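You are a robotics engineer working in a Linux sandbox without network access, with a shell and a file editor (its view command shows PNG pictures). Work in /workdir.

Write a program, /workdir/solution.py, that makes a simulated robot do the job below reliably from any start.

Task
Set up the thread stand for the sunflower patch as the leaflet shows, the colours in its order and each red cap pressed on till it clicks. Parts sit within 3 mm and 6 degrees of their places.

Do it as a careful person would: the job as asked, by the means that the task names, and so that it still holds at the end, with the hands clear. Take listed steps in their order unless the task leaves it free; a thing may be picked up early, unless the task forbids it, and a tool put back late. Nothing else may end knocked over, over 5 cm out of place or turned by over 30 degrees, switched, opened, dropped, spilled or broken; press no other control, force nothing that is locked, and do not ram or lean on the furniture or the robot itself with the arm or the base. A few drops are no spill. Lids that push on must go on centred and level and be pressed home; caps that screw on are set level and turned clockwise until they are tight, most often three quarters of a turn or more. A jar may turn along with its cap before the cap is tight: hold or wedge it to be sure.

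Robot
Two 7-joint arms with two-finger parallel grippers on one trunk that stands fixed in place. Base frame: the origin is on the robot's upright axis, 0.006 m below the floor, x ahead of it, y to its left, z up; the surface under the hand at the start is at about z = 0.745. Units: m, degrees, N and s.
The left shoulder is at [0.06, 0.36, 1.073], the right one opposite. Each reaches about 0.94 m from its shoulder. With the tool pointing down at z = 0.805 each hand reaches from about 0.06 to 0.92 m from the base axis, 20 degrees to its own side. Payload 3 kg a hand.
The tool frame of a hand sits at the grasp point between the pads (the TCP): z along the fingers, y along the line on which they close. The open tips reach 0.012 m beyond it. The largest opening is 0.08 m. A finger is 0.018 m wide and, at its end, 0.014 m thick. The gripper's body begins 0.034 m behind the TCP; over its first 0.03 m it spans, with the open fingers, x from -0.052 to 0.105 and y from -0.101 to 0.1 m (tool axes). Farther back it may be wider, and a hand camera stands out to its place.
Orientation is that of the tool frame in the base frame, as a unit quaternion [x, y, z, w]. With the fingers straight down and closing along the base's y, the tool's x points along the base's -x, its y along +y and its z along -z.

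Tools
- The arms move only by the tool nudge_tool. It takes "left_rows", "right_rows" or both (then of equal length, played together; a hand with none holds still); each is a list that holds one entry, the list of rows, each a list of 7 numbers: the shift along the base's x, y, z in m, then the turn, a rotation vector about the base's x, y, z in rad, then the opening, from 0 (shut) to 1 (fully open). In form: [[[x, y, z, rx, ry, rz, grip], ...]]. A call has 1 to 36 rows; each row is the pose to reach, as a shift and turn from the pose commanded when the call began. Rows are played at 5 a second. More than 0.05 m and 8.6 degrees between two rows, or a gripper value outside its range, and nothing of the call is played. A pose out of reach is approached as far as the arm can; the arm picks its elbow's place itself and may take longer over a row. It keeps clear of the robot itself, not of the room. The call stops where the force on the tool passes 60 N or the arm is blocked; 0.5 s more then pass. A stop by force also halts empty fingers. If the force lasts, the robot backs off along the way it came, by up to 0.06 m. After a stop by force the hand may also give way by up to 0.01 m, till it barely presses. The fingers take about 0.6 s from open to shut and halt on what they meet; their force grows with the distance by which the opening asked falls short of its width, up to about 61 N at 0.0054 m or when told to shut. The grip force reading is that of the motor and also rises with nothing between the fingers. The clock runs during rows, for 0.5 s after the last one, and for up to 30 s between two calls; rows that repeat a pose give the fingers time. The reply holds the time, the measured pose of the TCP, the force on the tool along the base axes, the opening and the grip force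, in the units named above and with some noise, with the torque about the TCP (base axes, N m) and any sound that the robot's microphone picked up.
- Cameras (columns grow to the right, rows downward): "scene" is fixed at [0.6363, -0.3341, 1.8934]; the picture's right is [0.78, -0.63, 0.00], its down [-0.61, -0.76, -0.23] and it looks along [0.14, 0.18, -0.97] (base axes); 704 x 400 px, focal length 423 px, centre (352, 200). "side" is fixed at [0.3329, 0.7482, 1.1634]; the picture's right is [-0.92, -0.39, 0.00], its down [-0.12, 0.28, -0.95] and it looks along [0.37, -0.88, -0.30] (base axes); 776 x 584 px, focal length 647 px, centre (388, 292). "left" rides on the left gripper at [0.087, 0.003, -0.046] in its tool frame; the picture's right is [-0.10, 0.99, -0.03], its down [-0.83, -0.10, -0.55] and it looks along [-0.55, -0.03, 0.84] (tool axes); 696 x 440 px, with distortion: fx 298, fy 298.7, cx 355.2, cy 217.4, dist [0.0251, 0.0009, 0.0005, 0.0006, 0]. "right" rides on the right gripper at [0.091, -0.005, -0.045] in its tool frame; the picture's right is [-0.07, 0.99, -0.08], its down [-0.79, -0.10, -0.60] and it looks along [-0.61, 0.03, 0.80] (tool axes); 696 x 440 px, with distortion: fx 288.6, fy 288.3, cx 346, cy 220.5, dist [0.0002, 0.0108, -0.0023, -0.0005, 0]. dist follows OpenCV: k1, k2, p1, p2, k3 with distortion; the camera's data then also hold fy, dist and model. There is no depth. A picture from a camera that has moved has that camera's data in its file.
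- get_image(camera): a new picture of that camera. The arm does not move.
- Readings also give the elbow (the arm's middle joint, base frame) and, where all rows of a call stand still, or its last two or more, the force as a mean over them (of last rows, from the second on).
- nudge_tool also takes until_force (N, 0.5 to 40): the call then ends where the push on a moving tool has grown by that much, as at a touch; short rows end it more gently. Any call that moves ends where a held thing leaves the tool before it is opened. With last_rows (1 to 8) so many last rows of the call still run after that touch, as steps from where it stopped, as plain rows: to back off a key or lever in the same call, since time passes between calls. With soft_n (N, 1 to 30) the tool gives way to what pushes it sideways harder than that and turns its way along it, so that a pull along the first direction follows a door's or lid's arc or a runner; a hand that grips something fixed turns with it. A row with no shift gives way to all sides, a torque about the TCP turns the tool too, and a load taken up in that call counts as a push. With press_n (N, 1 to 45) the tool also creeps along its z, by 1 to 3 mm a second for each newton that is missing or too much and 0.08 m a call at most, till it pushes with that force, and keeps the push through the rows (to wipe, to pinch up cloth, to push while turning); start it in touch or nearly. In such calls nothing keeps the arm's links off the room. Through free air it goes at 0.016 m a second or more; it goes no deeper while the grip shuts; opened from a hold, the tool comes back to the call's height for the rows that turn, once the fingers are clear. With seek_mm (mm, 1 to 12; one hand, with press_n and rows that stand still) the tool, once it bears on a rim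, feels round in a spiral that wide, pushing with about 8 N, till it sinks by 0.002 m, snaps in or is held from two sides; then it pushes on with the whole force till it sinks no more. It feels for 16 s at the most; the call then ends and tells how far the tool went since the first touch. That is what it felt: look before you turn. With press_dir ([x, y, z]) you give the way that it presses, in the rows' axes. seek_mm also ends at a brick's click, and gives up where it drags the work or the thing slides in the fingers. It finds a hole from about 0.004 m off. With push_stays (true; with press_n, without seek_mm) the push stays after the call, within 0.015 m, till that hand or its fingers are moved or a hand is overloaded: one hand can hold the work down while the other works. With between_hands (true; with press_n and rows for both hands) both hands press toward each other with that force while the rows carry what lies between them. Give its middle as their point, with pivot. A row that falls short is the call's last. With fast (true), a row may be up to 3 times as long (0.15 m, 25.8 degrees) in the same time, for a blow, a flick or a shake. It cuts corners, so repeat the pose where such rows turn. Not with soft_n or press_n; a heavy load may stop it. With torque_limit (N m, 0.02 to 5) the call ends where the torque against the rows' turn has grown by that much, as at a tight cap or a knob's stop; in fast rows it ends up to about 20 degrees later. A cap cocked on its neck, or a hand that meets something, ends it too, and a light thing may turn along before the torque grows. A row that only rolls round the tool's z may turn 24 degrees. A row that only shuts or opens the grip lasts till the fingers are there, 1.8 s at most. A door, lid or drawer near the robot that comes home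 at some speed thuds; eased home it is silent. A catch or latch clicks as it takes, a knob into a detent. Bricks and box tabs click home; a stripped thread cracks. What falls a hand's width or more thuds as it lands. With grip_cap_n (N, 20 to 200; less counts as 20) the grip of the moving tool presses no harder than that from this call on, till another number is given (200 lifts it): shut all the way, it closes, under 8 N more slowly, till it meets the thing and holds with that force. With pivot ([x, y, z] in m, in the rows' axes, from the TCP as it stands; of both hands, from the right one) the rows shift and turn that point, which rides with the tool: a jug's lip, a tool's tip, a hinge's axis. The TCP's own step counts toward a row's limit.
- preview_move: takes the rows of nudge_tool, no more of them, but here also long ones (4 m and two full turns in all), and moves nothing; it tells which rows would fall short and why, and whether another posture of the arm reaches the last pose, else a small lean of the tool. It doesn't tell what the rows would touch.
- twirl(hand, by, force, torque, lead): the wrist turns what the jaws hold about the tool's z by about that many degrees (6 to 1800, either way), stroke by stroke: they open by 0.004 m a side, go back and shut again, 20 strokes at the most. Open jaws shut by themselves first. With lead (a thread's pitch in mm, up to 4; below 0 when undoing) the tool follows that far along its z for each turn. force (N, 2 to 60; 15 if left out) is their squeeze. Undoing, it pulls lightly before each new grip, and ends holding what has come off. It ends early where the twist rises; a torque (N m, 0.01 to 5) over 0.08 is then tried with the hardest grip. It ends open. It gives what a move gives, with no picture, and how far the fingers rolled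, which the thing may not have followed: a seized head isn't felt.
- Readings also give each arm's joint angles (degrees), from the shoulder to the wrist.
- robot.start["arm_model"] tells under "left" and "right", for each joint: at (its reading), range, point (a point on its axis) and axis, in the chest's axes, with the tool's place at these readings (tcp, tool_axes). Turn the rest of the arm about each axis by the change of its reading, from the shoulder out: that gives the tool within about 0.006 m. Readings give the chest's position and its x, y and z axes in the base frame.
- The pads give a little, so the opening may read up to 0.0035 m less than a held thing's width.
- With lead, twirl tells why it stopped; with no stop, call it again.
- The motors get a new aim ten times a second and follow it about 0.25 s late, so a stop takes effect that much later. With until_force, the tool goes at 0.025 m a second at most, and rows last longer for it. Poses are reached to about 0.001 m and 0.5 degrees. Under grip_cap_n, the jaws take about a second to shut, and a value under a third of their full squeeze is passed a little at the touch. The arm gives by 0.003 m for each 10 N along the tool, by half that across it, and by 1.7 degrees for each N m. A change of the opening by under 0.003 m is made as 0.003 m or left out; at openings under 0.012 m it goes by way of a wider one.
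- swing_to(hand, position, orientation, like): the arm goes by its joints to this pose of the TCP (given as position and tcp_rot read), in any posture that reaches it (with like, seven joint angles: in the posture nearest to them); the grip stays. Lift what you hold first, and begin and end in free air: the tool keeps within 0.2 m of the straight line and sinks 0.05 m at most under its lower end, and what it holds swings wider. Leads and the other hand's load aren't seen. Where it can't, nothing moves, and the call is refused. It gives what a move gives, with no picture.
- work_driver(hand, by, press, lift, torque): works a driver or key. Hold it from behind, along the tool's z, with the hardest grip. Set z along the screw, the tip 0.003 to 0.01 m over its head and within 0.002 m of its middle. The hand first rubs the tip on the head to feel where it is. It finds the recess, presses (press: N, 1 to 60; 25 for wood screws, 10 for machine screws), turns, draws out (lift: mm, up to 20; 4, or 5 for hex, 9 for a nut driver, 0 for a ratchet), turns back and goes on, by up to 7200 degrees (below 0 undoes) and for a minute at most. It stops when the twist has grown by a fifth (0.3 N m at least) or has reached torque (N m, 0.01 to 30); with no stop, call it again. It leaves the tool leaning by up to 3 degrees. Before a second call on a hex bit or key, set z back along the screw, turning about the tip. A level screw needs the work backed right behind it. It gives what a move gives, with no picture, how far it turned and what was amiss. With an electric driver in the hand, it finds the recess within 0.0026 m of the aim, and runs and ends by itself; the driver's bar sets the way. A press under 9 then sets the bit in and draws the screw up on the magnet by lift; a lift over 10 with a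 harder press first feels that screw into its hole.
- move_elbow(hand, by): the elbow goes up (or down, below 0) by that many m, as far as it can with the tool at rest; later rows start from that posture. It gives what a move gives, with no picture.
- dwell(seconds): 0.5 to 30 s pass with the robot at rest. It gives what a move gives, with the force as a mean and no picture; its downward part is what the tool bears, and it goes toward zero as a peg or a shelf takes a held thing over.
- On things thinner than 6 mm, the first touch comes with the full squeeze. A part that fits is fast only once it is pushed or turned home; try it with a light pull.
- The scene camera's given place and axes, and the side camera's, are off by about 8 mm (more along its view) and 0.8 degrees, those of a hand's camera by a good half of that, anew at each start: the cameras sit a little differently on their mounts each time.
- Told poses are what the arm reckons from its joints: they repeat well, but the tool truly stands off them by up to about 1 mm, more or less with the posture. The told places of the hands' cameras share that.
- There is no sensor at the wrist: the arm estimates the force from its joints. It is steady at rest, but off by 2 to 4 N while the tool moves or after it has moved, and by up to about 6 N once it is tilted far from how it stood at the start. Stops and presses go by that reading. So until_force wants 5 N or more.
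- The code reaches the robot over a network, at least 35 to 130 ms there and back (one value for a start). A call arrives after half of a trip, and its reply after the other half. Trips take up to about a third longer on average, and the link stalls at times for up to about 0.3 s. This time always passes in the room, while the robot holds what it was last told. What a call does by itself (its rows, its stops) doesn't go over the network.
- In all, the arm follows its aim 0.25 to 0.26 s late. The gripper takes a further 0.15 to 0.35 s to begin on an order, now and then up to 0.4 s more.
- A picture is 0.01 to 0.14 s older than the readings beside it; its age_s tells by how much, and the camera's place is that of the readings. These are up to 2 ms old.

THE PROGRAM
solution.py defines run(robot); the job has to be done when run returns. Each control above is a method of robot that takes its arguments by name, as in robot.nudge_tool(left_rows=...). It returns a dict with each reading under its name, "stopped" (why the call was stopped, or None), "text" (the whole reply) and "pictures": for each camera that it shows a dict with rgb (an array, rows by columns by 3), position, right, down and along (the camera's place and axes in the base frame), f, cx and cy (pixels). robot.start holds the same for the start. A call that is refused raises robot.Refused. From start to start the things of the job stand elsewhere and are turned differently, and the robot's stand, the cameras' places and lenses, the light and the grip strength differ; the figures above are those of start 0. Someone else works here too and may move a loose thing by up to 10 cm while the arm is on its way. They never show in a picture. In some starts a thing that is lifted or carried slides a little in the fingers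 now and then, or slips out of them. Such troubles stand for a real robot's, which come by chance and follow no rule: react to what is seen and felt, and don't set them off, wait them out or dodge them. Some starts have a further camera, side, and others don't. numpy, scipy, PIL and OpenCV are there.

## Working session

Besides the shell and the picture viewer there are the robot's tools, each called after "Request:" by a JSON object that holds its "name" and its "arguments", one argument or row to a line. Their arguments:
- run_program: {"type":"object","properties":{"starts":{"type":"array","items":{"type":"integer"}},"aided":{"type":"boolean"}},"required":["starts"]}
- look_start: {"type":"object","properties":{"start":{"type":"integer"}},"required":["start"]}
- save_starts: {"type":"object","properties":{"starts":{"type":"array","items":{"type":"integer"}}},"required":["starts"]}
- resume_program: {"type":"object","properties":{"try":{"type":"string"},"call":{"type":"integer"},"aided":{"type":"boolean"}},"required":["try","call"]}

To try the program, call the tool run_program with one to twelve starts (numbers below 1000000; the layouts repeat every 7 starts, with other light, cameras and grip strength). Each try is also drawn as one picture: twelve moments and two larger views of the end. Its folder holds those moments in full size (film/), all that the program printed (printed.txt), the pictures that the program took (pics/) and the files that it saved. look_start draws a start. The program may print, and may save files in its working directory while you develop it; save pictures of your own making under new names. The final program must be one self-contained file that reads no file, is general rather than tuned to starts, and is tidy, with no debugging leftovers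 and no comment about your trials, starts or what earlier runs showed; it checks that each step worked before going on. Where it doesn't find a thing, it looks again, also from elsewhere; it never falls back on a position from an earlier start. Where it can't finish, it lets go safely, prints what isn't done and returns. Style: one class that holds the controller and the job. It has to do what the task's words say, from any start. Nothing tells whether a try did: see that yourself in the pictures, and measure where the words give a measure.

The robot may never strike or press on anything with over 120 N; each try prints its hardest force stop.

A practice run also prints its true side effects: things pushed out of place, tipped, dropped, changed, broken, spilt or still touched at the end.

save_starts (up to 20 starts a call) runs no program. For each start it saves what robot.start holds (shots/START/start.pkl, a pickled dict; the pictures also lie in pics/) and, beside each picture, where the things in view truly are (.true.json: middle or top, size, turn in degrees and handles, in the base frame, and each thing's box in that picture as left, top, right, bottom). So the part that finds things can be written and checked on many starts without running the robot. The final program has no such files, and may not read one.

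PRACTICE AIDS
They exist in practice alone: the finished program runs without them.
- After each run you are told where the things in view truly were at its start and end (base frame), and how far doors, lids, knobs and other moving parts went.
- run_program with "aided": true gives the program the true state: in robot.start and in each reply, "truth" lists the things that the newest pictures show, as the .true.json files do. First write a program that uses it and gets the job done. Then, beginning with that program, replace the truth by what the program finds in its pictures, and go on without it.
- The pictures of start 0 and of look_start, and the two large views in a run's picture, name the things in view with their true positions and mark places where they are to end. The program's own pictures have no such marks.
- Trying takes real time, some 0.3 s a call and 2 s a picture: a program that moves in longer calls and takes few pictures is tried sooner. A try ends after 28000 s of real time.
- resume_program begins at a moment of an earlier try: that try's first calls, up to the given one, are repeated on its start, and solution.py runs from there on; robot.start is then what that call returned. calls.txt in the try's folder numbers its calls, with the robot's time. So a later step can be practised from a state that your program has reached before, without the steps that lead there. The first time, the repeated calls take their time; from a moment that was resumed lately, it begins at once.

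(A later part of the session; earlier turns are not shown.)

```bash
cd /workdir && cat src/50_job.py src/55_plan.py
```

```text
class ThreadStandJob:
    """The controller of both arms, and the job that they do."""

    def __init__(self, robot):
        self.robot = robot
        self.readings = dict(robot.start)
        self.arms = [make_arm(robot.start, hand) for hand in SIDE]
        self.mount_errors = {hand: np.zeros(6) for hand in SIDE}
        self.calibrated = False
        self.table, self.size = 0.745, 1.0
        self.things = []
        self.stand, self.block = None, None
        self.working = None
        self.work_area = None
        self.order = []
        self.clicks = 0

    def note(self, *words):
        pass

    # ------------------------------------------------------------ moving

    def measured(self, arm):
        R = Rotation.from_quat(self.readings[arm.hand + "_tcp_rot"]).as_matrix()
        return pose_of(self.readings[arm.hand + "_position"], R, arm.aim[3])

    def width(self, arm):
        return self.readings[arm.hand + "_gripper_width"]

    def rows(self, arm, poses):
        poses = np.array(poses)
        turns = Rotation.from_matrix(attitude(poses) @ attitude(arm.aim).T).as_rotvec()
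        grip = np.full((len(poses), 1), np.clip(arm.opening / FULL_OPENING, 0, 1))
        return {arm.hand + "_rows": [np.hstack([poses[:, :3] - arm.aim[:3], turns, grip]).tolist()]}

    def play(self, arm, poses, **options):
        """Plays poses as rows; tells whether the hand got to the last one."""
        for first in range(0, len(poses), 36):
            batch = poses[first:first + 36]
            reply = self.robot.nudge_tool(**self.rows(arm, batch), **options)
            self.readings.update(reply)
            self.clicks += bool(re.search(r"heard:.*(snap|click)", reply["text"]))
            if "left the tool" in reply["text"]:
                self.readings.update(self.robot.dwell(seconds=2))  # the fingers shut, the thing comes to rest
            arm.aim = min(batch[::-1], key=lambda pose: np.linalg.norm(pose[:3] - self.measured(arm)[:3])
                          + abs(wrap(pose[3] - self.measured(arm)[3])) * MM)
            miss = self.measured(arm) - batch[-1]
            if reply["stopped"] or "press_n" in options or np.linalg.norm(miss[:3]) > 2.5 * MM:
                arm.aim, arm.free_moves = self.measured(arm), 0
                if reply["stopped"] or "out of reach" in reply["text"]:
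                    return False
            else:
                # The hand settles a little off its aim, anew each time: the mean miss tells the true aim.
                arm.free_moves += 1
                arm.aim = batch[-1] + miss / min(arm.free_moves, 6)
        return True

    def glide(self, arm, pose, stride=0.02, **options):
        return self.play(arm, line(arm.aim, pose, stride), **options)

    def set_fingers(self, arm, opening, **options):
        arm.opening = opening
        self.play(arm, [arm.aim] * 2, **options)

    def others(self, *left_out):
        """The things that stand in the room, but for the given ones."""
        held = [arm.held.thing for arm in self.arms if arm.held]
        return [t for t in self.things if not any(t is other for other in (*left_out, *held))]

    def partner(self, arm):
        return next(other for other in self.arms if other is not arm)

    def in_hand(self, arm):
        """The held thing as it stands in the room."""
        now = self.measured(arm)
        return carried(arm.held, now[:3], attitude(now))

    def busy_hand(self, arm):
        """A hand that holds something stays where it is: a list with that hand, or else an empty one."""
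        now = self.measured(arm)
        return [hand_at(now[:3], attitude(now), self.width(arm))] if arm.held else []

    def obstacles(self, arm):
        other = self.partner(arm)
        return surface(*self.others(), *self.busy_hand(other), *([self.in_hand(other)] if other.held else []))

    def route(self, arm, start, goal, stride):
        """Poses that go up, across and down, within reach and just high enough to clear everything."""
        obstacles, load = self.obstacles(arm), load_boxes(arm.held)
        for z in min(start[2], goal[2]) + np.arange(0, 0.36, 0.012):
            a, b = (shifted(pose, max(z - pose[2], 0) * UP) for pose in (start, goal))
            for bulge in (0, 0.04, 0.08, 0.14, 0):
                across = np.array([a] + arc(arm, a, b, 0.02, bulge))
                if np.isfinite(strain(arm, across[2:-2:2])).all():
                    break
            if clearance(arm, across, arm.opening, obstacles, self.table, load).min() > 0.018:
                break
        legs = [line(start, a, stride), arc(arm, a, b, stride, bulge), line(b, goal, stride / 2)]
        return [pose for leg in legs for pose in leg + leg[-1:] * (len(leg) > 1)]

    def travel(self, arm, goal):
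        """Takes a hand through free air, once the other one, if it is empty, is out of the way."""
        if not self.partner(arm).held:
            self.park(self.partner(arm))
            self.working = arm
        return self.play(arm, self.route(arm, arm.aim, goal, 0.025 if arm.held else 0.045))

    def park(self, arm):
        rest = np.array([0.45, 0.48 * arm.side, self.table + 0.3, 60 * arm.side, 10, 0])
        if not self.calibrated:
            rest[3] = arm.aim[3]
        if span(arm.aim[:3], rest[:3]) > 0.02:
            self.play(arm, self.route(arm, arm.aim, rest, 0.045))

    # ------------------------------------------------------------ looking

    def look(self, arm):
        shot = make_shot(self.robot.get_image(camera=arm.hand)["pictures"][arm.hand], arm.hand)
        shot.told_eye, shot.told_axes = shot.eye, shot.axes
        shot.R = shot.axes @ arm.camera_R.T
        shot.p = shot.eye - shot.R @ arm.camera_p
        shot.fingers = [SimpleNamespace(kind="fingers", shape=finger_shape(self.width(arm)), p=shot.p, R=shot.R, size=1),
                        *self.busy_hand(self.partner(arm))]
        if self.calibrated:
            shot.slack = 1.5 * MM
        remount(shot, self.mount_errors[arm.hand])
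        return shot

    def view_pose(self, arm, target, distance, heading, pitch):
        """The pose that has the target a little above the middle of the hand's picture."""
        pose = np.array([0, 0, 0, heading, pitch, 0], float)
        pose[:3] = target - attitude(pose) @ (arm.camera_p + arm.camera_R @ unit(np.array([0, -0.12, 1])) * distance)
        return pose

    def look_at(self, target, distance, direction, arms=None, unlike=()):
        """A picture of a point from about that far and along about that direction, or None.

        unlike: pictures whose viewpoints are not to be taken again.
        """
        options = []
        for arm in arms or [arm for arm in self.arms if arm.held] or self.arms:
            views = itertools.product(distance * np.array([1, 1.25, 1.6]), range(0, 360, 20), (-45, -30, -15, 0, 15, 25, 35))
            poses = wound(arm, [self.view_pose(arm, target, *view) for view in views])
            eyes = poses[:, :3] + attitude(poses) @ arm.camera_p
            cost = (strain(arm, poses) + 4 * np.linalg.norm((target - eyes) / distance - unit(direction), axis=1)
                    + abs(poses[:, 3] - arm.aim[3]) / 200 + span(poses[:, :3], arm.aim[:3])
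                    + sum(10 * (np.linalg.norm(unit(target - eyes) - unit(target - shot.eye), axis=1) < 0.35) for shot in unlike))
            obstacles = self.obstacles(arm)
            options += [(c, arm, pose, obstacles) for c, pose in zip(cost, poses) if c < np.inf and pose[2] > self.table + 0.06]
        for _, arm, pose, obstacles in sorted(options, key=lambda option: option[0])[:60]:
            if clearance(arm, pose[None], arm.opening, obstacles, self.table, load_boxes(arm.held))[0] > 0.03:
                self.travel(arm, pose)
                return self.look(arm)
        return None

    def look_around(self, target, distance):
        """Pictures of a point from three sides."""
        shots = []
        for direction in ([0.2, 0, -1], [0.4, 0.55, -1], [0.4, -0.55, -1]):
            shots += filter(None, [self.look_at(target, distance, direction, unlike=shots)])
        return shots

    def sweep(self, y):
        """Pictures of each half of the table by its own hand, from three sides."""
        shots = []
        for arm in self.arms:
            views = [(0.78, 0, 0.45, 175, 5), (0.62, 0.12, 0.38, 95, 25), (0.74, 0, 0.36, 10, 30)]
            for x, outward, distance, heading, pitch in views if abs(arm.aim[3]) > 90 else views[::-1]:
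                target = np.array([x, (y + outward) * arm.side, self.table])
                self.travel(arm, self.view_pose(arm, target, distance, heading * arm.side, pitch))
                shots.append(self.look(arm))
        return shots

    def take_stock(self, shots):
        """Lists what stands on the table; tells whether the whole kit is among it."""
        self.things = []
        complete = True
        for kind, count in (("stand", 1), ("block", 1), ("reel", 4), ("seat", 4), ("cap", 4), ("bar", 1)):
            found = detect(shots, kind, self.table, self.size, self.things)
            self.note("stock", kind, [(t.p[:2].round(3), round(t.support, 2)) for t in found])
            self.things += found if kind == "reel" else found[:count]
            complete &= len(found) >= count
        self.stand = next(iter(self.all_of("stand")), None)
        return complete

    def all_of(self, kind):
        return [t for t in self.things if t.kind == kind]

    def calibrate(self, shots):
        adjust(shots, self.things, self.mount_errors)
        self.table, self.size = self.stand.p[2], self.stand.size
        self.note("calibrated", self.table, self.size, self.mount_errors)

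    def level_things(self):
        for thing in self.things:
            thing.p[2] = self.table

    def survey(self):
        """Finds the kit, and calibrates the hand cameras on it."""
        shots = self.sweep(0.18)
        self.table = table_height(shots, self.table)
        self.note("table", self.table)
        self.size = 0.97
        for y in (0.4, 0.05, None):
            complete = self.take_stock(shots)
            if self.stand:
                self.level_things()
                self.calibrate(shots)
                complete = self.take_stock(shots)
            if complete or y is None:
                break
            shots += self.sweep(y)
        if not complete:
            raise RuntimeError("parts of the kit were not found")
        self.calibrated = True
        self.block = block = self.all_of("block")[0]
        loose = list(self.things)
        self.things += [make("mast", spot(block, x, 0, KIT.block_floor), size=self.size)
                        for x in (-KIT.block_hole, KIT.block_hole)]
        for arm in self.arms[::-1]:
            for sideways in (0.45, -0.15):
                shots.append(self.look_at(self.stand.p + 0.02 * UP, 0.24, [0.2, -sideways * arm.side, -1], [arm]))
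        shots = [shot for shot in shots if shot]
        masts, self.things = self.all_of("mast"), loose
        self.level_things()
        self.calibrate(shots)
        self.work_area = cv2.convexHull(np.float32([t.p[:2] for t in self.things]))
        for mast, place in zip(masts, places_on(block, "mast")):
            self.things.append(altered(mast, p=spot(block, *place.at), size=self.size, place=place))
        return shots

    def name_reels(self, shots):
        reels = self.all_of("reel")
        gaps = []
        for reel in reels:
            shares = thread_shares(shots, reel, self.others(reel))
            if shares is None:
                shot = self.look_at(reel.p, 0.25, [0.7, 0, -1])
                shares = thread_shares([shot] if shot else [], reel, self.others(reel))
            gaps.append(colour_gaps(np.ones(3) if shares is None else shares))
            self.note("reel", reel.p, shares, gaps[-1].round(2))
        for i, j in zip(*linear_sum_assignment(gaps)):
            reels[i].colour = list(THREADS)[j]

    def read_leaflet(self, shots):
        """The colours for spindles 1 to 4, once two pictures more are for them than against."""
        fixed = [make_shot(picture) for name, picture in self.robot.start["pictures"].items() if name not in SIDE]
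        readings = [find_leaflet([shot], self.table, self.things) for shot in shots + fixed]
        for sideways in (0, 0.4, -0.4, 0.8, -0.8, None):
            readings = [leaflet for leaflet in readings if leaflet]
            orders = [leaflet.order for leaflet in readings]
            self.note("leaflet", [(t.p.round(3), t.order, round(t.misfit, 2)) for t in readings])
            for leaflet in readings:
                if 2 * orders.count(leaflet.order) >= len(orders) + 2:
                    self.things.append(leaflet)
                    return leaflet.order
            if sideways is not None:
                target = spot(readings[0], 30, 110) if readings else np.array([1.05, sideways / 2, self.table + 0.1])
                shot = self.look_at(target, 0.5, [1, sideways, -0.8])
                readings.append(shot and find_leaflet([shot], self.table, self.things, readings[:1]))
        raise RuntimeError("the leaflet could not be read")

    # ------------------------------------------------------------ planning

    def best_pose(self, arm, hold, p, R, opening, rise, fall=0.0):
        """Cost, pose and early release of the best way to have a held thing at a place.

        rise: the way in and out; fall: how far it may slide home alone.
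        """
        poses = hand_poses(arm, hold, p, R)
        costs = strain(arm, np.vstack([poses, shifted(poses, rise * UP)])).reshape(2, -1).max(0)
        costs += abs(poses[:, 3] - bearing(p - arm.points[0]) - 20 * arm.side) / 250
        costs[(abs(poses[:, 4] - 20) > 40) | (abs(poses[:, 5]) > 12)] = np.inf
        obstacles = surface(*self.others(hold.thing))
        obstacles = obstacles[span(obstacles, p) < 0.4]
        best = np.inf, None, 0.0
        for i in np.argsort(costs):
            for early in np.arange(0, fall + 1e-6, 4 * MM):
                if costs[i] + 15 * early >= best[0]:
                    break
                room = clearance(arm, shifted(poses[i:i + 1], early * UP), opening, obstacles, self.table)[0]
                cost = costs[i] + 15 * early + crowding(room)
                if cost < best[0]:
                    best = cost, poses[i], early
        return best

    def pick_pose(self, arm, hold, p, R):
        return self.best_pose(arm, hold, p, R, hold.width + 2 * PICK_GAP, HOVER)

    def place_pose(self, arm, hold, place):
        """Cost, pose, early release and the thing's tilt. A bar out of reach goes on a little tilted."""
        fall = {"seat": place.depth - 0.02, "reel": 0.012}.get(hold.thing.kind, 0) if place.depth else 0
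        away = np.sign(place.carrier.R[0, 1])
        options = []
        for tilt in (0, 2, 4, 6, 9) if hold.thing.kind == "bar" and place.depth else (0,):
            R = turn([np.radians(away * tilt), 0, 0])
            cost, pose, early = self.best_pose(arm, hold, spot(place.carrier, *place.at), place.carrier.R @ R,
                                               hold.width + 2 * RELEASE_GAP, place.depth + 0.03, fall)
            options.append(SimpleNamespace(cost=cost + tilt / 3, pose=pose, early=early, tilt=R))
        return min(options, key=lambda option: option.cost)

    def plan(self, thing, place, standing=None):
        """The arm, hold and pose with which to take an upright thing so as to bring it to a place, or None."""
        standing, best, limit = standing or thing, None, np.inf
        for (hold, cost), arm in itertools.product(holds(thing), self.arms):
            cost += 0.25 * (arm is not self.working)
            if cost < limit:
                pick_cost, pose, _ = self.pick_pose(arm, hold, standing.p, standing.R)
                cost += pick_cost
            if cost < limit:
                cost += self.place_pose(arm, hold, place).cost
            if cost < limit:
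                limit = cost
                best = SimpleNamespace(cost=cost, arm=arm, hold=hold, pose=pose, opening=hold.width + 2 * PICK_GAP, place=place)
        return best

    def occupant(self, place):
        return next((t for t in self.things if t.place and t.place.carrier is place.carrier
                     and t.place.at == place.at), None)

    def table_spots(self):
        """Points spread over that part of the table where the kit stood."""
        return np.array([(x, y, self.table) for x in np.arange(0.5, 0.9, 0.03) for y in np.arange(-0.45, 0.46, 0.03)
                         if cv2.pointPolygonTest(self.work_area, (x, y), False) > 0])

    def stopovers(self, thing):
        """Places where a thing may be set down for a while, the best for both arms first."""
        if thing.kind == "mast":
            return self.free_places("mast")
        obstacles = surface(*self.others(thing))
        options = []
        for p, yaw in itertools.product(self.table_spots(), (90, 60, 120) if thing.kind == "bar" else (0,)):
            ground = altered(thing, p=p, R=yawed(yaw), kind="table")
            length = np.linspace(-1, 1, 7) * KIT.bar_x if thing.kind == "bar" else [0]
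            room = min(span(obstacles, spot(ground, x)).min() for x in length)
            if room > 0.045:
                options.append((span(p, [0.66, 0, 0]) - 2 * min(room, 0.1), ground))
        return [SimpleNamespace(carrier=ground, at=(0, 0, 0), depth=0)
                for _, ground in sorted(options, key=lambda option: option[0])[:24:2]]

    def plan_stopover(self, thing, place):
        """The first leg of a way on which the thing is set down once and taken anew, or None."""
        for stop in self.stopovers(thing):
            there = altered(thing, p=spot(stop.carrier, *stop.at), R=stop.carrier.R)
            first = self.plan(thing, place, there) and self.plan(thing, stop)
            if first:
                return first
        return None

    def plan_rescue(self, thing, place):
        """Like plan, for a thing that has fallen over: the hold may also be one to pass it to the other hand."""
        obstacles = surface(*self.others(thing))
        near = KDTree(obstacles)
        grips = [grip for grip in fallen_grips(thing, self.table)
                 if not grip.swung or near.query(surface(grip.swung))[0].min() > 8 * MM]
        options = []
        for arm in self.arms:
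            poses = wound(arm, [grip.pose for grip in grips])
            costs = np.maximum(strain(arm, poses), strain(arm, shifted(poses, HOVER * UP)))
            for grip, pose, cost in zip(grips, poses, costs):
                if cost < np.inf:
                    cost += grip.cost + crowding(clearance(arm, pose[None], grip.opening, obstacles, self.table)[0])
                if cost < np.inf:
                    options.append(altered(grip, cost=cost, arm=arm, pose=pose, place=place))
        plans = []
        for plan in sorted(options, key=lambda option: option.cost)[:40]:
            onward = self.place_pose(plan.arm, plan.hold, place).cost
            if onward > 2:
                onward = min([onward] + [2 + second.cost for second in second_holds(plan.hold)[:1]])
            if onward < np.inf:
                plans.append(altered(plan, cost=plan.cost + onward))
            if len(plans) == 10:
                break
        return min(plans, key=lambda plan: plan.cost, default=None)

    def plan_meeting(self, giver, place):
        """The poses in which the hands meet, each from its own side, and the taker's hold; or None."""
        def effort(arm, poses):
            costs = np.full(len(poses), np.inf)
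            inward = (attitude(poses)[:, 1, 2] * arm.side < -0.35) & (abs(poses[:, 5]) < 55) & (abs(poses[:, 4]) < 95)
            costs[inward] = np.maximum(strain(arm, poses[inward]), strain(arm, backed(poses[inward], 2 * HOVER)))
            return 2 * costs + (poses[:, 4:] ** 2).sum(1) / 90 ** 2

        taker, seconds, onward = self.partner(giver), second_holds(giver.held), {}
        for second in seconds:
            if id(second.hold) not in onward:
                onward[id(second.hold)] = min(self.place_pose(taker, second.hold, place).cost, 3)
            second.cost += onward[id(second.hold)]
        obstacles = surface(*self.others())
        for height in (0.2, 0.27, 0.34):
            angles = itertools.product(range(0, 360, 15), range(-75, 76, 15), range(-45, 46, 15))
            giving = wound(giver, [(0.62, 0, self.table + height, *turned) for turned in angles])
            costs = effort(giver, giving)
            giving, costs = giving[costs < 2], costs[costs < 2]
            options = []
            for second in sorted(seconds, key=lambda second: second.cost)[:12]:
                taking = wound(taker, pose_of(giving[:, :3] + attitude(giving) @ second.p, attitude(giving) @ second.R))
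                options += [SimpleNamespace(cost=cost, giving=a, taking=b, hold=second.hold) for cost, a, b
                            in zip(second.cost + costs + effort(taker, taking), giving, taking) if cost < np.inf]
            for meeting in sorted(options, key=lambda option: option.cost)[:30]:
                if all(clearance(arm, pose[None], FULL_OPENING, obstacles, self.table, load_boxes(arm.held))[0] > 0.03
                       for arm, pose in ((giver, meeting.giving), (taker, meeting.taking))):
                    return altered(meeting, thing=carried(giver.held, meeting.giving[:3], attitude(meeting.giving)))
        return None
```

```bash
cd /workdir && cat src/58_track.py src/60_handle.py src/90_run.py
```

```text
    # ------------------------------------------------------------ keeping track of things

    def update(self, thing, seen):
        """Takes over where a thing was seen on the ground plan; what sits on it goes along."""
        change = seen.R @ thing.R.T
        thing.p, thing.R = flat(seen.p) + thing.p * UP, yawed(bearing(change[:, 0])) @ thing.R
        for part in self.things:
            if part.place and part.place.carrier is thing:
                part.p = spot(thing, *part.place.at)

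    def occluders(self, thing):
        return self.others(thing) + [self.in_hand(arm) for arm in self.arms if arm.held]

    def measure(self, shot, thing):
        """A thing as a picture shows it at or very near its known place."""
        others = self.occluders(thing)
        turns = thing.kind in ("stand", "bar", "block") or lean(thing) % 180 > 10
        return fit([shot], slide([shot], thing, others, 3 * MM), others, (3, 3, 0.7, 0.1, 0.1, 2 * turns, 0), (4, 3, 2))

    def all_in_place(self, shot, wanted):
        """Measures the things around a wanted one, and searches for those that have gone; tells if none has."""
        gone = []
        for thing in self.others():
            if not thing.place and thing.kind != "leaflet" and span(surface(thing), wanted.p).min() < 0.2:
                seen = self.measure(shot, thing)
                if thing is wanted or seen.support < 0.65: self.note("measure", thing.kind, (seen.p - thing.p) / MM, seen.support, seen.share)
                if seen.share > 0.5 or thing is wanted:
                    if seen.support > 0.55:
                        self.update(thing, seen)
                    elif seen.support < 0.4 or thing is wanted:
                        gone.append(thing)
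        for thing in gone:
            self.find_again(thing)
        return not gone

    def free_places(self, kind):
        carriers = [self.stand] + (self.all_of("block") if kind == "mast" else [])
        return [place for carrier in carriers for place in places_on(carrier, kind) if not self.occupant(place)]

    def recognise(self, shots, thing):
        """A missing thing as the pictures show it, or None."""
        def genuine(seen):
            shares = thread_shares(shots, seen, others) if thing.kind == "reel" else None
            self.note("candidate", seen.p, lean(seen), seen.support, seen.evidence)
            return seen.evidence > 0.17 and (shares is None or colour_gaps(shares)[list(THREADS).index(thing.colour)] < 1.5)

        others = self.others(thing)
        if thing.kind != "mast":
            upright = [fit(shots, seen, others, freedom_on_table(thing.kind))
                       for seen in detect(shots, thing.kind, self.table, self.size, others)]
            for seen in sorted(upright, key=lambda seen: span(seen.p, thing.p) - seen.support):
                if seen.support > (0.75 if thing.kind in PARTS else 0.6) and genuine(seen):
                    return right_way_up(shots, seen, others)
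        if thing.kind not in PARTS:
            return None
        hints = [altered(thing, p=spot(place.carrier, *place.at), R=place.carrier.R) for place in self.free_places(thing.kind)]
        return next(filter(genuine, find_fallen(shots, thing, others, self.table, hints)), None)

    def find_again(self, thing):
        """Looks for a thing that was moved or has fallen: where it was last, then all over the table."""
        thing.place, thing.presses = None, 0
        targets = [np.array([x, y, 0]) for x in (0.6, 0.87) for y in (-0.5, -0.17, 0.17, 0.5)]
        targets = [thing.p] + sorted(targets, key=lambda target: span(target, thing.p))
        visited = []
        while targets:
            visited.append(flat(targets.pop(0)) + self.table * UP)
            seen = self.recognise(self.look_around(visited[-1], 0.3), thing)
            if seen and span(seen.p, visited).min() > 0.13:
                targets.insert(0, surface(seen).mean(0))
            elif seen:
                self.note("found again", thing.kind, thing.p, seen.p, lean(seen))
                thing.p, thing.R = seen.p, seen.R
                self.update(thing, seen)
                for place in self.free_places(thing.kind) if thing.kind in PARTS and lean(thing) < 8 else []:
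                    if np.linalg.norm(spot(place.carrier, *place.at) - thing.p) < 6 * MM:
                        thing.place = place
                return
        self.things = [other for other in self.things if other is not thing]
        if thing.kind != "reel" or thing.colour in self.order:
            raise RuntimeError(f"a {thing.kind} was lost and not found again")

    def search_hold(self, arm, shots):
        """Finds how a thing has slid in the fingers; the first picture is that of the hand that holds it.

        How far a mast has slid along itself hardly shows: that is left to touch.
        """
        tool, thing = shots[0], self.in_hand(arm)
        guessed = []
        for tip in np.arange(-30, 31, 1 if thing.kind in RODS else 3):
            R = turn(np.radians(tip) * tool.R[:, 1])
            for lift in (0, -0.02) if thing.kind == "reel" else (0,):
                guess = altered(thing, p=tool.p + R @ (thing.p + lift * thing.R[:, 2] - tool.p), R=R @ thing.R)
                axes = pad_axes(guess, tool.R).T[:1 if thing.kind == "mast" else 3:2]
                guessed.append(slide(shots, guess, [], 0.014, axes))
        fitted = [fit_held(shots, guess) for guess in [thing] + sorted(guessed, key=lambda guess: -guess.score)[:5]]
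        seen = max(fitted, key=lambda seen: seen.evidence + 0.04 * (seen is fitted[0]))
        self.note("hold", thing.kind, (middle(seen) - middle(thing)) / MM, np.degrees(Rotation.from_matrix(seen.R @ thing.R.T).as_rotvec() @ tool.R), fitted[0].evidence, seen.evidence, seen.support)
        arm.held = reseated(arm.held, seen, tool.p, tool.R)

    def measure_hold(self, arm, shot, in_doubt):
        """Finds how the held thing sits in the fingers. In doubt, the other hand looks from the side."""
        thing = self.in_hand(arm)
        seen = fit_held([shot], thing)
        self.note("own", thing.kind, (middle(seen) - middle(thing)) / MM, seen.support)
        if in_doubt or seen.support < 0.65 or thing.kind == "mast":  # its own hand sees a mast end on
            across = shot.R[:, 1] * np.sign(shot.R[1, 1] * arm.side)
            side = self.look_at(middle(thing), 0.3, across - 0.3 * UP, [self.partner(arm)])
            if side:
                return self.search_hold(arm, [self.look(arm), side])
        arm.held = reseated(arm.held, seen, shot.p, shot.R)

    # ------------------------------------------------------------ taking and putting

    def rise(self, arm, by):
        self.glide(arm, shifted(arm.aim, by * UP), 0.012)

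    def still_holding(self, arm):
        """Tells whether the thing is in the fingers; if it has slipped out, it is searched for."""
        if arm.held and self.width(arm) < 0.4 * arm.held.width:
            thing = arm.held.thing
            self.note("LOST", thing.kind, self.measured(arm))
            thing.p = flat(self.in_hand(arm).p) + self.table * UP
            arm.held, arm.opening = None, FULL_OPENING
            self.rise(arm, 0.05)
            self.find_again(thing)
        elif arm.held and arm.held.thing.kind == "mast" and self.width(arm) < 0.8 * arm.held.width:
            axis, pin = arm.held.R[:, 2], (KIT.mast_h - 2) * MM * self.size  # it hangs by its pin
            arm.held = altered(arm.held, p=arm.held.p - axis * (arm.held.p @ axis + pin), width=self.width(arm))
        return arm.held is not None

    def grip(self, arm, hold, poses):
        """Feels along the poses to a thing and closes the fingers; tells whether they hold it."""
        opening = arm.opening
        self.play(arm, poses, until_force=9)
        if np.linalg.norm((self.measured(arm) - poses[-1])[:3]) < 3.5 * MM:
            self.set_fingers(arm, 0, grip_cap_n=200 if hold.thing.kind in RODS else 40)
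            now = self.measured(arm)
            self.note("gripped", hold.thing.kind, self.width(arm) / MM, hold.width / MM, (now - poses[-1])[:3] / MM)
            if 0.7 < self.width(arm) / hold.width < 1.15:
                arm.held = reseated(hold, carried(hold, poses[-1][:3], attitude(poses[-1])), now[:3], attitude(now))
                arm.held.p[1] = hold.p[1]
                return True
            self.set_fingers(arm, opening)
        return False

    def take(self, plan):
        """Takes a thing up; tells whether it is in the hand."""
        arm, thing = plan.arm, plan.hold.thing
        arm.opening, before = plan.opening, altered(thing)
        self.travel(arm, shifted(plan.pose, HOVER * UP))
        if not self.all_in_place(self.look(arm), thing.place.carrier if thing.place else thing):
            return False
        pose = moved_with(plan.pose, before, thing)
        above = shifted(pose, (HOVER - 0.01) * UP)
        if not self.grip(arm, plan.hold, line(arm.aim, above, 5 * MM) + line(above, pose, 5 * MM)):
            self.rise(arm, HOVER)
            self.find_again(thing)
            return False
        way_out = (thing.place.depth + 0.02) * thing.R[:, 2] if thing.place else 0.02 * UP
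        thing.place = None
        self.glide(arm, shifted(arm.aim, way_out), 6 * MM)
        return self.still_holding(arm)

    def let_go(self, arm):
        self.set_fingers(arm, max(arm.held.width, self.width(arm)) + 2 * RELEASE_GAP)
        arm.held = None

    def hand_over(self, giver, place):
        """Passes the held thing to the other hand, which takes it by its top; tells whether that worked."""
        taker = self.partner(giver)
        for _ in range(4):
            meeting = self.still_holding(giver) and self.plan_meeting(giver, place)
            if not meeting:
                break
            self.note("meeting", meeting.cost, meeting.giving, meeting.taking)
            taker.opening = meeting.hold.width + 2 * PICK_GAP
            if not (self.travel(giver, meeting.giving) and self.travel(taker, backed(meeting.taking, 2 * HOVER))):
                continue
            self.search_hold(giver, [self.look(giver), self.look(taker)])
            pose = moved_with(meeting.taking, meeting.thing, self.in_hand(giver))
            if np.linalg.norm((pose - meeting.taking)[:3]) > 4 * MM or abs(pose - meeting.taking)[3:].max() > 5:
                continue
            self.glide(taker, backed(pose, 0.045))
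            if self.grip(taker, meeting.hold, line(taker.aim, pose, 4 * MM)):
                self.let_go(giver)
                self.glide(giver, backed(giver.aim, 2 * HOVER), 0.012)
                return True
            self.glide(taker, backed(taker.aim, 2 * HOVER), 0.012)
        return False

    def aim_at(self, arm, place, in_doubt):
        """Brings the held thing over its place and measures both in one picture. Gives the way in, or None."""
        for _ in range(4):
            way = self.place_pose(arm, arm.held, place) if self.still_holding(arm) else None
            if way is None or way.pose is None:
                break
            view = shifted(way.pose, (place.depth + max(0.022, sag(arm.held.thing) + 0.008)) * UP)
            if arm.held.thing.kind == "bar" and place.depth:  # it would hide the stand
                view = shifted(view, 0.03 * yawed(view[3])[:, 0] - 0.08 * place.carrier.R[:, 1] + 0.01 * UP)
            self.travel(arm, view)
            if not self.still_holding(arm):
                break
            shot, carrier = self.look(arm), place.carrier
            if place.depth:
                carrier = self.measure(shot, place.carrier)
                self.note("measure", carrier.kind, (carrier.p - place.carrier.p) / MM, carrier.support, carrier.share)
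                if carrier.support < 0.55:
                    self.find_again(place.carrier)
                    continue
                self.update(place.carrier, carrier)
            self.measure_hold(arm, shot, in_doubt)
            pose = nearest_pose(arm.held, spot(carrier, *place.at), carrier.R @ way.tilt, way.pose)
            if np.linalg.norm(pose[:3] - way.pose[:3]) < 4 * MM and abs(pose - way.pose)[3:].max() < 3:
                return altered(way, pose=pose)
        return None

    def lower(self, arm, place, way, seek):
        """Lowers the held thing into its place, or onto the table; tells whether it got there.

        Where it bears on the rim, it feels for the way in, up to 'seek' mm round.
        """
        def at(height):
            return shifted(way.pose, height * UP)

        def height():
            return self.measured(arm)[2] - way.pose[2]

        above, entered = at(place.depth + 4 * MM), at(max(place.depth - 7 * MM, 0))
        end, enough = at(-4 * MM), 0.01
        if place.depth:
            end, enough = at(way.early or -MM), max(way.early + 4.5 * MM, place.depth - 0.045)
        self.glide(arm, at(max(height() - 2 * MM, place.depth + 0.01)), 0.015)
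        if self.still_holding(arm):
            self.play(arm, line(arm.aim, above, 4 * MM) + line(above, entered, 1.5 * MM) + line(entered, end, 3.5 * MM),
                      until_force=9)
        touch = height()
        self.note("down", (height() - way.early) / MM, "of", place.depth / MM, "early", way.early / MM, (self.measured(arm) - way.pose)[:2] / MM)
        if self.still_holding(arm) and place.depth and enough < touch < place.depth + sag(arm.held.thing) + 3 * MM:
            self.play(arm, [arm.aim] * 5, press_n=10, seek_mm=seek, press_dir=[0, 0, -1])
            self.note("sought", height() / MM, (self.measured(arm) - way.pose)[:2] / MM)
            enough += max(touch - place.depth, 0)
            if way.early and height() < way.early:
                self.rise(arm, way.early - height())
        return self.still_holding(arm) and height() < enough

    def sits_home(self, shots, thing):
        """Whether the pictures show a thing where it is believed to be; None if they don't show the place."""
        seen = fit(shots, thing, self.others(thing), (1, 1, 5, 1, 1, 0, 0))
        self.note("placed", thing.kind, (seen.p - thing.p) / MM, lean(seen), seen.support, seen.share)
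        return None if seen.share < 0.2 else bool(seen.support > 0.45 and np.linalg.norm(seen.p - thing.p) < 5 * MM)

    def put(self, arm, place):
        """Puts the held thing in a place; tells whether the hand is empty.

        Every other try aims at the rim, whose touch tells how low the thing hangs.
        """
        thing = arm.held.thing
        for misses, aside in enumerate((0, 2.5, 0, -2.5, 0)):
            way = self.aim_at(arm, place, misses > 0)
            if way is None:
                break
            way.pose = shifted(way.pose, aside * MM * attitude(way.pose)[:, 1])
            clicks = self.clicks
            if self.lower(arm, place, way, 4 + misses):
                self.let_go(arm)
                self.rise(arm, 0.05)
                thing.p, thing.R = spot(place.carrier, *place.at), place.carrier.R
                thing.place, thing.clicked = place if place.depth else None, self.clicks > clicks
                if self.sits_home([self.look(arm)], thing) is False:
                    self.find_again(thing)
            if arm.held is None:
                break
            self.rise(arm, max(way.pose[2] + place.depth - arm.aim[2], 0) + 0.02)
        return arm.held is None

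    def lay_down(self, arm):
        """Lowers the held thing, as it hangs, onto a free spot of the table and lets go."""
        thing = self.in_hand(arm)
        foot = flat(middle(thing)) + surface(thing)[:, 2].min() * UP
        poses = shifted(arm.aim, self.table_spots() - foot)
        poses = poses[np.maximum(strain(arm, poses), strain(arm, shifted(poses, HOVER * UP))) < np.inf]
        room = clearance(arm, poses, FULL_OPENING, self.obstacles(arm), self.table - 0.05, load_boxes(arm.held))
        pose = poses[np.argmin(span(poses, [0.66, 0, 0, 0, 0, 0]) - 20 * room)] if len(poses) else arm.aim
        self.travel(arm, shifted(pose, 0.04 * UP))
        self.glide(arm, shifted(arm.aim, (self.table - surface(self.in_hand(arm))[:, 2].min() - 0.03) * UP), 4 * MM, until_force=8)
        arm.held.thing.p, arm.held.thing.R = self.in_hand(arm).p, self.in_hand(arm).R
        self.note("laid down", thing.kind, arm.aim)
        self.let_go(arm)
        self.rise(arm, HOVER)

    def deliver(self, arm, place):
        """Gets the held thing to a place, else to a stopover, through the other hand if need be, else onto the table."""
        thing = arm.held.thing
        for may_pass in (True, False):
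            if self.put(arm, place) or any(self.put(arm, stop) for stop in self.stopovers(thing)):
                return
            if may_pass and self.hand_over(arm, place):
                arm = self.partner(arm)
            elif arm.held:
                self.lay_down(arm)
                return self.find_again(thing)
            else:
                return

    def press_cap(self, cap):
        """Presses on a cap with the shut fingertips, ever harder, till it clicks."""
        options = []
        for arm, pitch in itertools.product(self.arms, (10, 20, 28, 35)):
            edge = attitude([0, 0, 0, 0, pitch, 0]) @ FINGERTIP_EDGE
            hold = hold_at(cap, KIT.cap_h * MM * cap.size * UP - edge, pitch)
            cost, pose, _ = self.best_pose(arm, hold, cap.p, cap.R, 0, HOVER)
            options.append((cost + (arm is not self.working) + abs(pitch - arm.aim[4]) / 100, arm, pose))
        _, arm, pose = min(options, key=lambda option: option[0])
        if pose is None or not self.travel(arm, shifted(pose, 0.025 * UP)):
            return
        clicks = self.clicks
        self.set_fingers(arm, 0)
        if not self.glide(arm, shifted(pose, -8 * MM * UP), 3 * MM, until_force=6):
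            for force in (13, 20, 26, 32, 38, 45):
                if self.clicks == clicks:
                    self.play(arm, [arm.aim] * 6, press_n=force, press_dir=[0, 0, -1])
            for _ in range(4):  # press_n ends at 45 N, and the force may read some newtons too high
                if self.clicks == clicks and self.readings[arm.hand + "_contact_force"][2] < 52:
                    self.play(arm, [shifted(arm.aim, -1.5 * MM * UP)] * 3)
                    arm.aim = self.measured(arm)
            self.play(arm, [arm.aim] * 7, press_n=5, press_dir=[0, 0, -1])
        cap.clicked = self.clicks > clicks
        self.note("pressed", cap.clicked, (self.measured(arm) - pose)[:3] / MM)
        self.rise(arm, 0.05)

    # ------------------------------------------------------------ the job

    def wanted(self, kind):
        """The places on the stand for a kind of part, in the order to fill them, each with the parts that suit it."""
        places = places_on(self.stand, kind)
        if kind == "mast":  # the far socket first: the near one may serve to pass a mast to the other hand
            places.sort(key=lambda place: -span(spot(self.stand, *place.at), self.block.p))
        return [(place, [t for t in self.all_of(kind) if kind != "reel" or t.colour == colour])
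                for place, colour in zip(places, self.order)]

    def mounted(self, kind):
        return [part for place, parts in self.wanted(kind) for part in parts if part is self.occupant(place)]

    def next_plan(self, kind):
        """The plan for the next part of a kind. The places are filled in turn, as far as that can be done."""
        done = set()
        for place, parts in self.wanted(kind):
            if self.occupant(place):
                done |= {id(part) for part in parts if part is self.occupant(place)}
                continue
            parts = sorted((part for part in parts if id(part) not in done),
                           key=lambda part: (bool(part.place) and part.place.carrier is self.stand, -part.p[1]))
            for planner, part in itertools.product((self.plan, self.plan_stopover, self.plan_rescue), parts):
                plan = (lean(part) < 8 or planner == self.plan_rescue) and planner(part, place)
                if plan:
                    self.note("plan", kind, place.at[0], plan.arm.hand, plan.cost, plan.pose, "" if plan.place is place else "STOPOVER")
                    return plan
        return None

    def inspect(self, parts):
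        """Looks at the stand, and searches for those parts that are not in their places on it; tells if all are."""
        front = self.stand.R[:, 1]
        shots, unproven = [], list(parts)
        for sideways in (0, 0.6, -0.6):
            shot = unproven and self.look_at(self.stand.p + 0.05 * UP, 0.3, front + sideways * self.stand.R[:, 0] - UP, unlike=shots)
            if shot:
                if not self.all_in_place(shot, self.stand):
                    return False
                shots.append(shot)
                unproven = [part for part in unproven if not self.sits_home([shot], part)]
        gone = [part for part in unproven if self.sits_home(shots, part) is False]
        for part in gone:
            self.find_again(part)
        return not gone

    def do_step(self, kind):
        """Does one step of the leaflet: gets all parts of a kind into their places, and caps pressed home."""
        count = len(self.wanted(kind))
        for _ in range(4 * count + 9):
            loose = [cap for cap in self.mounted("cap") if not cap.clicked and cap.presses < 3]
            if loose:
                if loose[0].presses == 0 or self.inspect(loose):
                    loose[0].presses += 1
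                    self.press_cap(loose[0])
            elif len(self.mounted(kind)) < count:
                plan = self.next_plan(kind)
                if plan is None:
                    break
                if self.take(plan):
                    self.deliver(plan.arm, plan.place)
            elif self.inspect(self.mounted(kind)):
                return
        raise RuntimeError(f"a {kind} could not be brought into its place")

    def report(self, steps_left):
        silent = [str(number) for number, place in enumerate(places_on(self.stand, "cap") if self.stand else [], 1)
                  if self.occupant(place) and not self.occupant(place).clicked]
        if steps_left:
            print("Not done: the steps for", ", ".join(steps_left))
        if silent:
            print("No click was heard from the cap on spindle", ", ".join(silent))
        if not steps_left and not silent:
            print("The thread stand is set up:", ", ".join(self.order))

    def run(self):
        steps_left = list(PARTS)
        try:
            shots = self.survey()
            self.name_reels(shots)
            self.order = self.read_leaflet(shots)
            while steps_left:
                self.do_step(steps_left[0])
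                steps_left.pop(0)
        except (RuntimeError, self.robot.Refused) as problem:
            print("Stopped:", problem)
        self.report(steps_left)
        for arm in self.arms:
            if arm.held:
                self.lay_down(arm)
        for arm in self.arms:
            self.park(arm)


def run(robot):
    ThreadStandJob(robot).run()
```

```bash
cd /workdir && cat dev/tail.py dev/ed.py dev/lib.py dev/find.py dev/findset.py dev/resume.py dev/odd.py build.sh
```

```text
# ---- development hooks
import pickle as _pk, time as _tm, traceback as _tb, copy as _cp
np.set_printoptions(suppress=True,linewidth=250,precision=4)
def _fmt(w):
    if isinstance(w,(float,np.floating)): return '%.4f'%w
    return str(w).replace('np.float64','').replace('array','')
class _Spy:
    def __init__(s,r,log): s._r=r; s._log=log; s.start=r.start; s.Refused=r.Refused; s.n=0
    def __getattr__(s,name):
        def f(**k):
            s.n+=1
            try: rep=getattr(s._r,name)(**k)
            except s._r.Refused as e:
                s._log('  #%d %s REFUSED %s'%(s.n,name,e)); raise
            if name!='get_image':
                h=k.get('hand') or ('left' if 'left_rows' in k else 'right')
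                extra=[l for l in rep['text'].split('\n') if not l.startswith(('left_','right_','chest','time_s')) and 'joints allow' not in l and 'so far' not in l]
                rows=k.get(h+'_rows',[[[0]*7]])[0]
                s._log('  #%d %s %s t=%s n=%d d=%s %s -> %s F%s w%s/%s q%s %s %s'%(s.n,name[:5],h[0],rep.get('time_s'),len(rows),np.round(np.array(rows[-1][:3])*1000,1),{a:b for a,b in k.items() if 'rows' not in a} or '',rep.get(h+'_position'),rep.get(h+'_contact_force'),rep.get(h+'_gripper_width'),rep.get(h+'_grasp_force'),[int(q) for q in rep.get(h+'_joint angles',[])],rep['stopped'] or '',extra or ''))
            s.truth=rep.get('truth')
            return rep
        return f
def run(robot):
    fh=open('log.txt','w'); recs=[]; t0=_tm.process_time()
    def log(*w): fh.write(' '.join(_fmt(x) for x in w)+'\n'); fh.flush()
    spy=_Spy(robot,log)
    class Dev(ThreadStandJob):
        def note(self,*w): log('[%d]'%(_tm.process_time()-t0),*w)
        def travel(self,arm,goal):
            todo=globals().get('_DROP',{}).get(arm.held and arm.held.thing.kind)
            if todo and span(arm.aim,goal)>0.08:
                f=todo.pop(0)
                if f is not None:
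                    self.park(self.partner(arm)); P=self.route(arm,arm.aim,goal,0.025)
                    k=next(i for i,p in enumerate(P) if span(p,arm.aim)>=f*span(goal,arm.aim))
                    self.play(arm,P[:k+1]); log('FORCED DROP',arm.aim); arm.opening=self.width(arm)+0.004
                    self.play(arm,P[k+1:k+5]+[P[min(k+4,len(P)-1)]]*3); self.set_fingers(arm,0); self.readings.update(self.robot.dwell(seconds=2)); return False
            return super().travel(arm,goal)
        def look(self,arm):
            s=super().look(arm)
            state={k:v for k,v in vars(self).items() if k not in('robot','readings','wanted')}
            recs.append(_pk.dumps(dict(n=spy.n,shot=altered(s,rgb=None),state=state,truth=spy.truth)))
            log('  #%d look %s'%(spy.n,arm.hand)); return s
    try:
        if '_STATE' in globals():
            spy.n=_N+2; spy.start=dict(robot.start); spy.start['pictures']={h:robot.get_image(camera=h)['pictures'][h] for h in SIDE}
        job=Dev(spy)
        if '_STATE' in globals():
            vars(job).update(_pk.loads(_STATE)['state'])
            job.block=job.all_of('block')[0]
            for t in job.things: t.presses=getattr(t,'presses',0)
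            for a in job.arms: a.aim=job.measured(a); a.free_moves=0
        if '_experiment' in globals(): _experiment(job)
        elif '_STATE' in globals():
            for kind in PARTS:
                if len(job.mounted(kind))<len(job.wanted(kind)):
                    for a in job.arms:
                        if a.held: job.deliver(a,next(p for p,parts in job.wanted(kind) if not job.occupant(p) and any(t is a.held.thing for t in parts)))
                    job.do_step(kind)
                    if globals().get('_UNTIL',kind)==kind: break
        else: job.run()
    except Exception:
        log(_tb.format_exc()); print(_tb.format_exc()[-300:])
    _pk.dump(recs,open('recs.pkl','wb')); log('cpu',_tm.process_time()-t0)
def sub(f,a,b,n=1):
    s=open(f).read(); assert s.count(a)>=1,(f,a); s=s.replace(a,b) if n==0 else s.replace(a,b,n); open(f,'w').write(s)
def between(f,a,b,new):
    s=open(f).read(); i=s.index(a); j=s.index(b,i+1) if b else len(s); open(f,'w').write(s[:i]+new+s[j:])
HD,G,V,D,F,A,J,P,T,H,RN=['src/'+n+'.py' for n in('10_head','20_geometry','30_vision','35_detect','37_fallen','40_arm','50_job','55_plan','58_track','60_handle','90_run')]
import glob,pickle,sys,json,time
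sys.path.insert(0,'/workdir/dev')
from mont import mont
for _f in sorted(glob.glob('/workdir/src/*.py')): pass
exec(compile(''.join(open(f).read() for f in sorted(glob.glob('/workdir/src/*.py'))),'/workdir/final.py','exec'))
np.set_printoptions(suppress=True,linewidth=200,precision=4)
def draw(shot,things,scale=2,others=None,crop=None,fingers=False):
    im=cv2.resize(np.clip(shot.rgb[:,:,::-1],0,255).astype(np.uint8),None,fx=scale,fy=scale,interpolation=cv2.INTER_CUBIC)
    for t in things:
        e=visible_outline(shot,t,[o for o in (things if others is None else others) if o is not t])
        for u in e.pixels: cv2.circle(im,tuple(np.round(((u+.5)*scale-.5)*16).astype(int)),12,(255,0,255) if t.kind!='cap' else (0,255,0),-1,cv2.LINE_AA,4)
    if fingers:
        for f in shot.fingers:
            f=altered(f,shape=[altered(s,tone=0) for s in f.shape])
            for u in project(shot,outline(f,shot.eye)[0]): cv2.circle(im,tuple(np.round((u+.5)*scale-.5).astype(int)),1,(0,255,255),-1)
    if crop is not None:
        c,w=crop; u=((project(shot,np.array(c))+.5)*scale).astype(int); w=int(w*scale)
        im=cv2.getRectSubPix(im,(2*w,2*w),(float(u[0]),float(u[1])))
    return im
def recs(run):
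    if not run.startswith('/'): run=sorted(glob.glob('/workdir/runs/'+run))[-1]
    R=[pickle.loads(b) for b in pickle.load(open(run+'/recs.pkl','rb'))]
    F=sorted([f for f in glob.glob(run+'/pics/*.png') if not f.split('/')[-1].startswith('000_') and ('left' in f or 'right' in f)],key=lambda f:int(f.split('/')[-1].split('_')[0]))
    if len(F)!=len(R): print('pics',len(F),'recs',len(R)); F=F[len(F)-len(R):]
    out=[]
    for r,f in zip(R,F):
        r['shot'].rgb=cv2.GaussianBlur(cv2.imread(f)[:,:,::-1].astype(np.float32),(0,0),0.8); r['file']=f
        out.append(SimpleNamespace(**r,**r['state']))
    return out
def truth(n):
    out={}
    for f in glob.glob(f'/workdir/shots/{n}/pics/*.true.json'):
        for o in json.load(open(f))['things']: out[o['name'],tuple(o['centre'])]=o
    return list(out.values())
import sys,re; sys.path.insert(0,'dev')
from lib import *
def cases(pat):
    for k,c in pickle.load(open('dev/find.pkl','rb')).items():
        if re.search(pat,k):
            job=ThreadStandJob.__new__(ThreadStandJob); vars(job).update(c['state'])
            for t in job.things: t.shape=SHAPES[t.kind]
            for s in c['shots']: s.rgb=s.rgb.astype(np.float32); s.fingers[0].kind='fingers'
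            yield k,job,c['shots'],job.things[c['i']],c['truth']
if __name__=='__main__':
    ims=[]
    for k,job,shots,t,T in cases(sys.argv[1]):
        out=[]; job.note=lambda *w:out.append(w); t0=time.time(); f=job.recognise(shots,t)
        c=np.array(T['centre']) if T else t.p
        print(k,'true',c,T and T['tilt'],'vis',sum(in_sight(s,c[None],job.others(t))[0] for s in shots),'->',f and 'err %.0f lean %.0f sup %.2f ev %.2f sc %.2f'%(np.linalg.norm(middle(f)-c)/MM,lean(f),f.support,f.evidence,getattr(f,'score',0)),'%.0fs'%(time.time()-t0),flush=True)
        if len(sys.argv)>2: ims+=[draw(s,[f] if f else [],float(sys.argv[2]),job.others(t),crop=(c,170/float(sys.argv[2]))) for s in shots]
    if ims: mont([ims[3*j+i] for i in range(3) for j in range(len(ims)//3)],len(ims)//3)
# collects the first search after each LOST of the runs
import sys,re,os; sys.path.insert(0,'dev')
from lib import *
S=pickle.load(open('dev/find.pkl','rb')) if os.path.exists('dev/find.pkl') else {}
for run in sys.argv[1:]:
    run=run.split('/')[-1]; R=recs(run); n=0
    for l in open(f'runs/{run}/log.txt'):
        if l.startswith('  #'): n=int(l.split()[0][1:])
        if 'LOST' in l:
            kind=l.split()[2]; G=[r for r in R if r.n>n][:3]; before=[r for r in R if r.n<n][-1]; r=G[-1]
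            i=max((i for i,t in enumerate(r.things) if t.kind==kind),key=lambda i:np.linalg.norm(r.things[i].p-before.things[i].p))
            known=[middle(t) for j,t in enumerate(r.things) if t.kind==kind and j!=i]
            TT=[t for x in [r for r in R if r.n>n][:12] for t in x.truth or [] if t['name'].endswith(kind) and min([np.linalg.norm(k-t['centre']) for k in known]+[1])>.015]
            for g in G: g.shot.rgb=g.shot.rgb.astype(np.float16)
            S[f'{run}:{n}:{kind}']=dict(shots=[g.shot for g in G],state=r.state,i=i,truth=TT[0] if TT else None,start=int(run.split('start')[1]))
pickle.dump(S,open('dev/find.pkl','wb')); print(len(S))
# resume.py RUN N [extra.py]: builds solution.py with the job's state as of the last picture up to call N
import sys,pickle,subprocess,glob
from types import SimpleNamespace
N=int(sys.argv[2]); B=[b for b in pickle.load(open(f'/workdir/runs/{sys.argv[1]}/recs.pkl','rb')) if pickle.loads(b)['n']<=N]
print('state of call',pickle.loads(B[-1])['n'])
open('/tmp/state.py','w').write(f'\n_N={N}\n_STATE={B[-1]!r}\n')
subprocess.run(['/workdir/build.sh','/tmp/state.py']+sys.argv[3:])
# only the unusual events of runs
import sys,re,numpy as np
def nums(l): return [float(x) for x in re.findall(r'-?\d+\.?\d*(?:e-?\d+)?',l)]
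for d in sys.argv[1:]:
    out=[];n=0;plan=''
    for l in open(d+'/log.txt'):
        l=l.rstrip()
        if l.startswith('  #'):
            n=l.split()[0]
            m=re.search(r'q\[[-0-9, ]*\] (.*)$',l); t=m.group(1).strip() if m else ''
            if 'REFUSED' in l: out.append(l[:160])
            elif t and 'it sank and' not in t and 'force on the tool changed' not in t and t!="['heard: snap']": out.append(n+' '+t[:70]+('..'+t[-40:] if len(t)>110 else t[70:]))
            elif 'heard' in t and 'snap' not in t: out.append(n+' '+t[-30:])
            continue
        l=re.sub(r'^\[\d+\] ','',l); w=l.split(); k=w[0] if w else ''; v=nums(l)
        f=lambda a:','.join('%.0f'%x for x in a)
        if k=='hold':
            if np.linalg.norm(v[:3])>1.6 or np.linalg.norm(v[3:6])>1.5 or v[-2]<0.15: out.append(f'{n} hold {w[1]} d{f(v[:3])} r{f(v[3:6])} s{v[-3]:.2f}>{v[-2]:.2f}')
        elif k=='measure':
            if np.linalg.norm(v[:3])>2.6 or v[-2]<0.5 and v[-1]>0.5: out.append(f'{n} meas {w[1]} d{f(v[:3])} s{v[-2]:.2f}/{v[-1]:.1f}')
        elif k=='down':
            if v[0]>4: out.append(f'{n} miss {v[0]:.0f}/{v[1]:.0f}')
        elif k=='placed':
            if np.linalg.norm(v[:3])>3.5 or v[-2]<0.6: out.append(f'{n} placed {w[1]} d{f(v[:3])} s{v[-2]:.2f}/{v[-1]:.1f}')
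        elif k=='gripped':
            if not .8<v[0]/v[1]<1.07: out.append(f'{n} grip {w[1]} {v[0]:.0f}')
        elif k=='pressed':
            if 'False' in l: out.append(n+' NOCLICK')
        elif k=='plan':
            if 'STOP' in l or v[1]>3: out.append(f'{n} plan {w[1]} {w[3][0]} c{v[1]:.1f} h{v[5]:.0f} p{v[6]:.0f}'+' STOP'*('STOP' in l))
        elif k in('stock','own','above','table','reel','leaflet','calibrated','candidate','cpu','File','Traceback') or l.startswith(' '): pass
        else: out.append(n+' '+re.sub(r' +',' ',re.sub(r'(\.\d\d\d)\d+',r'\1',l))[:110])
    print('==',d.split('/')[-1],' | '.join(out if len(out)<45 else out[:32]+['...']+out[-10:]))
#!/bin/bash
cd /workdir; cat src/*.py > final.py; cat final.py dev/tail.py $@ > solution.py; python3 -c "import ast;ast.parse(open('solution.py').read())"
```

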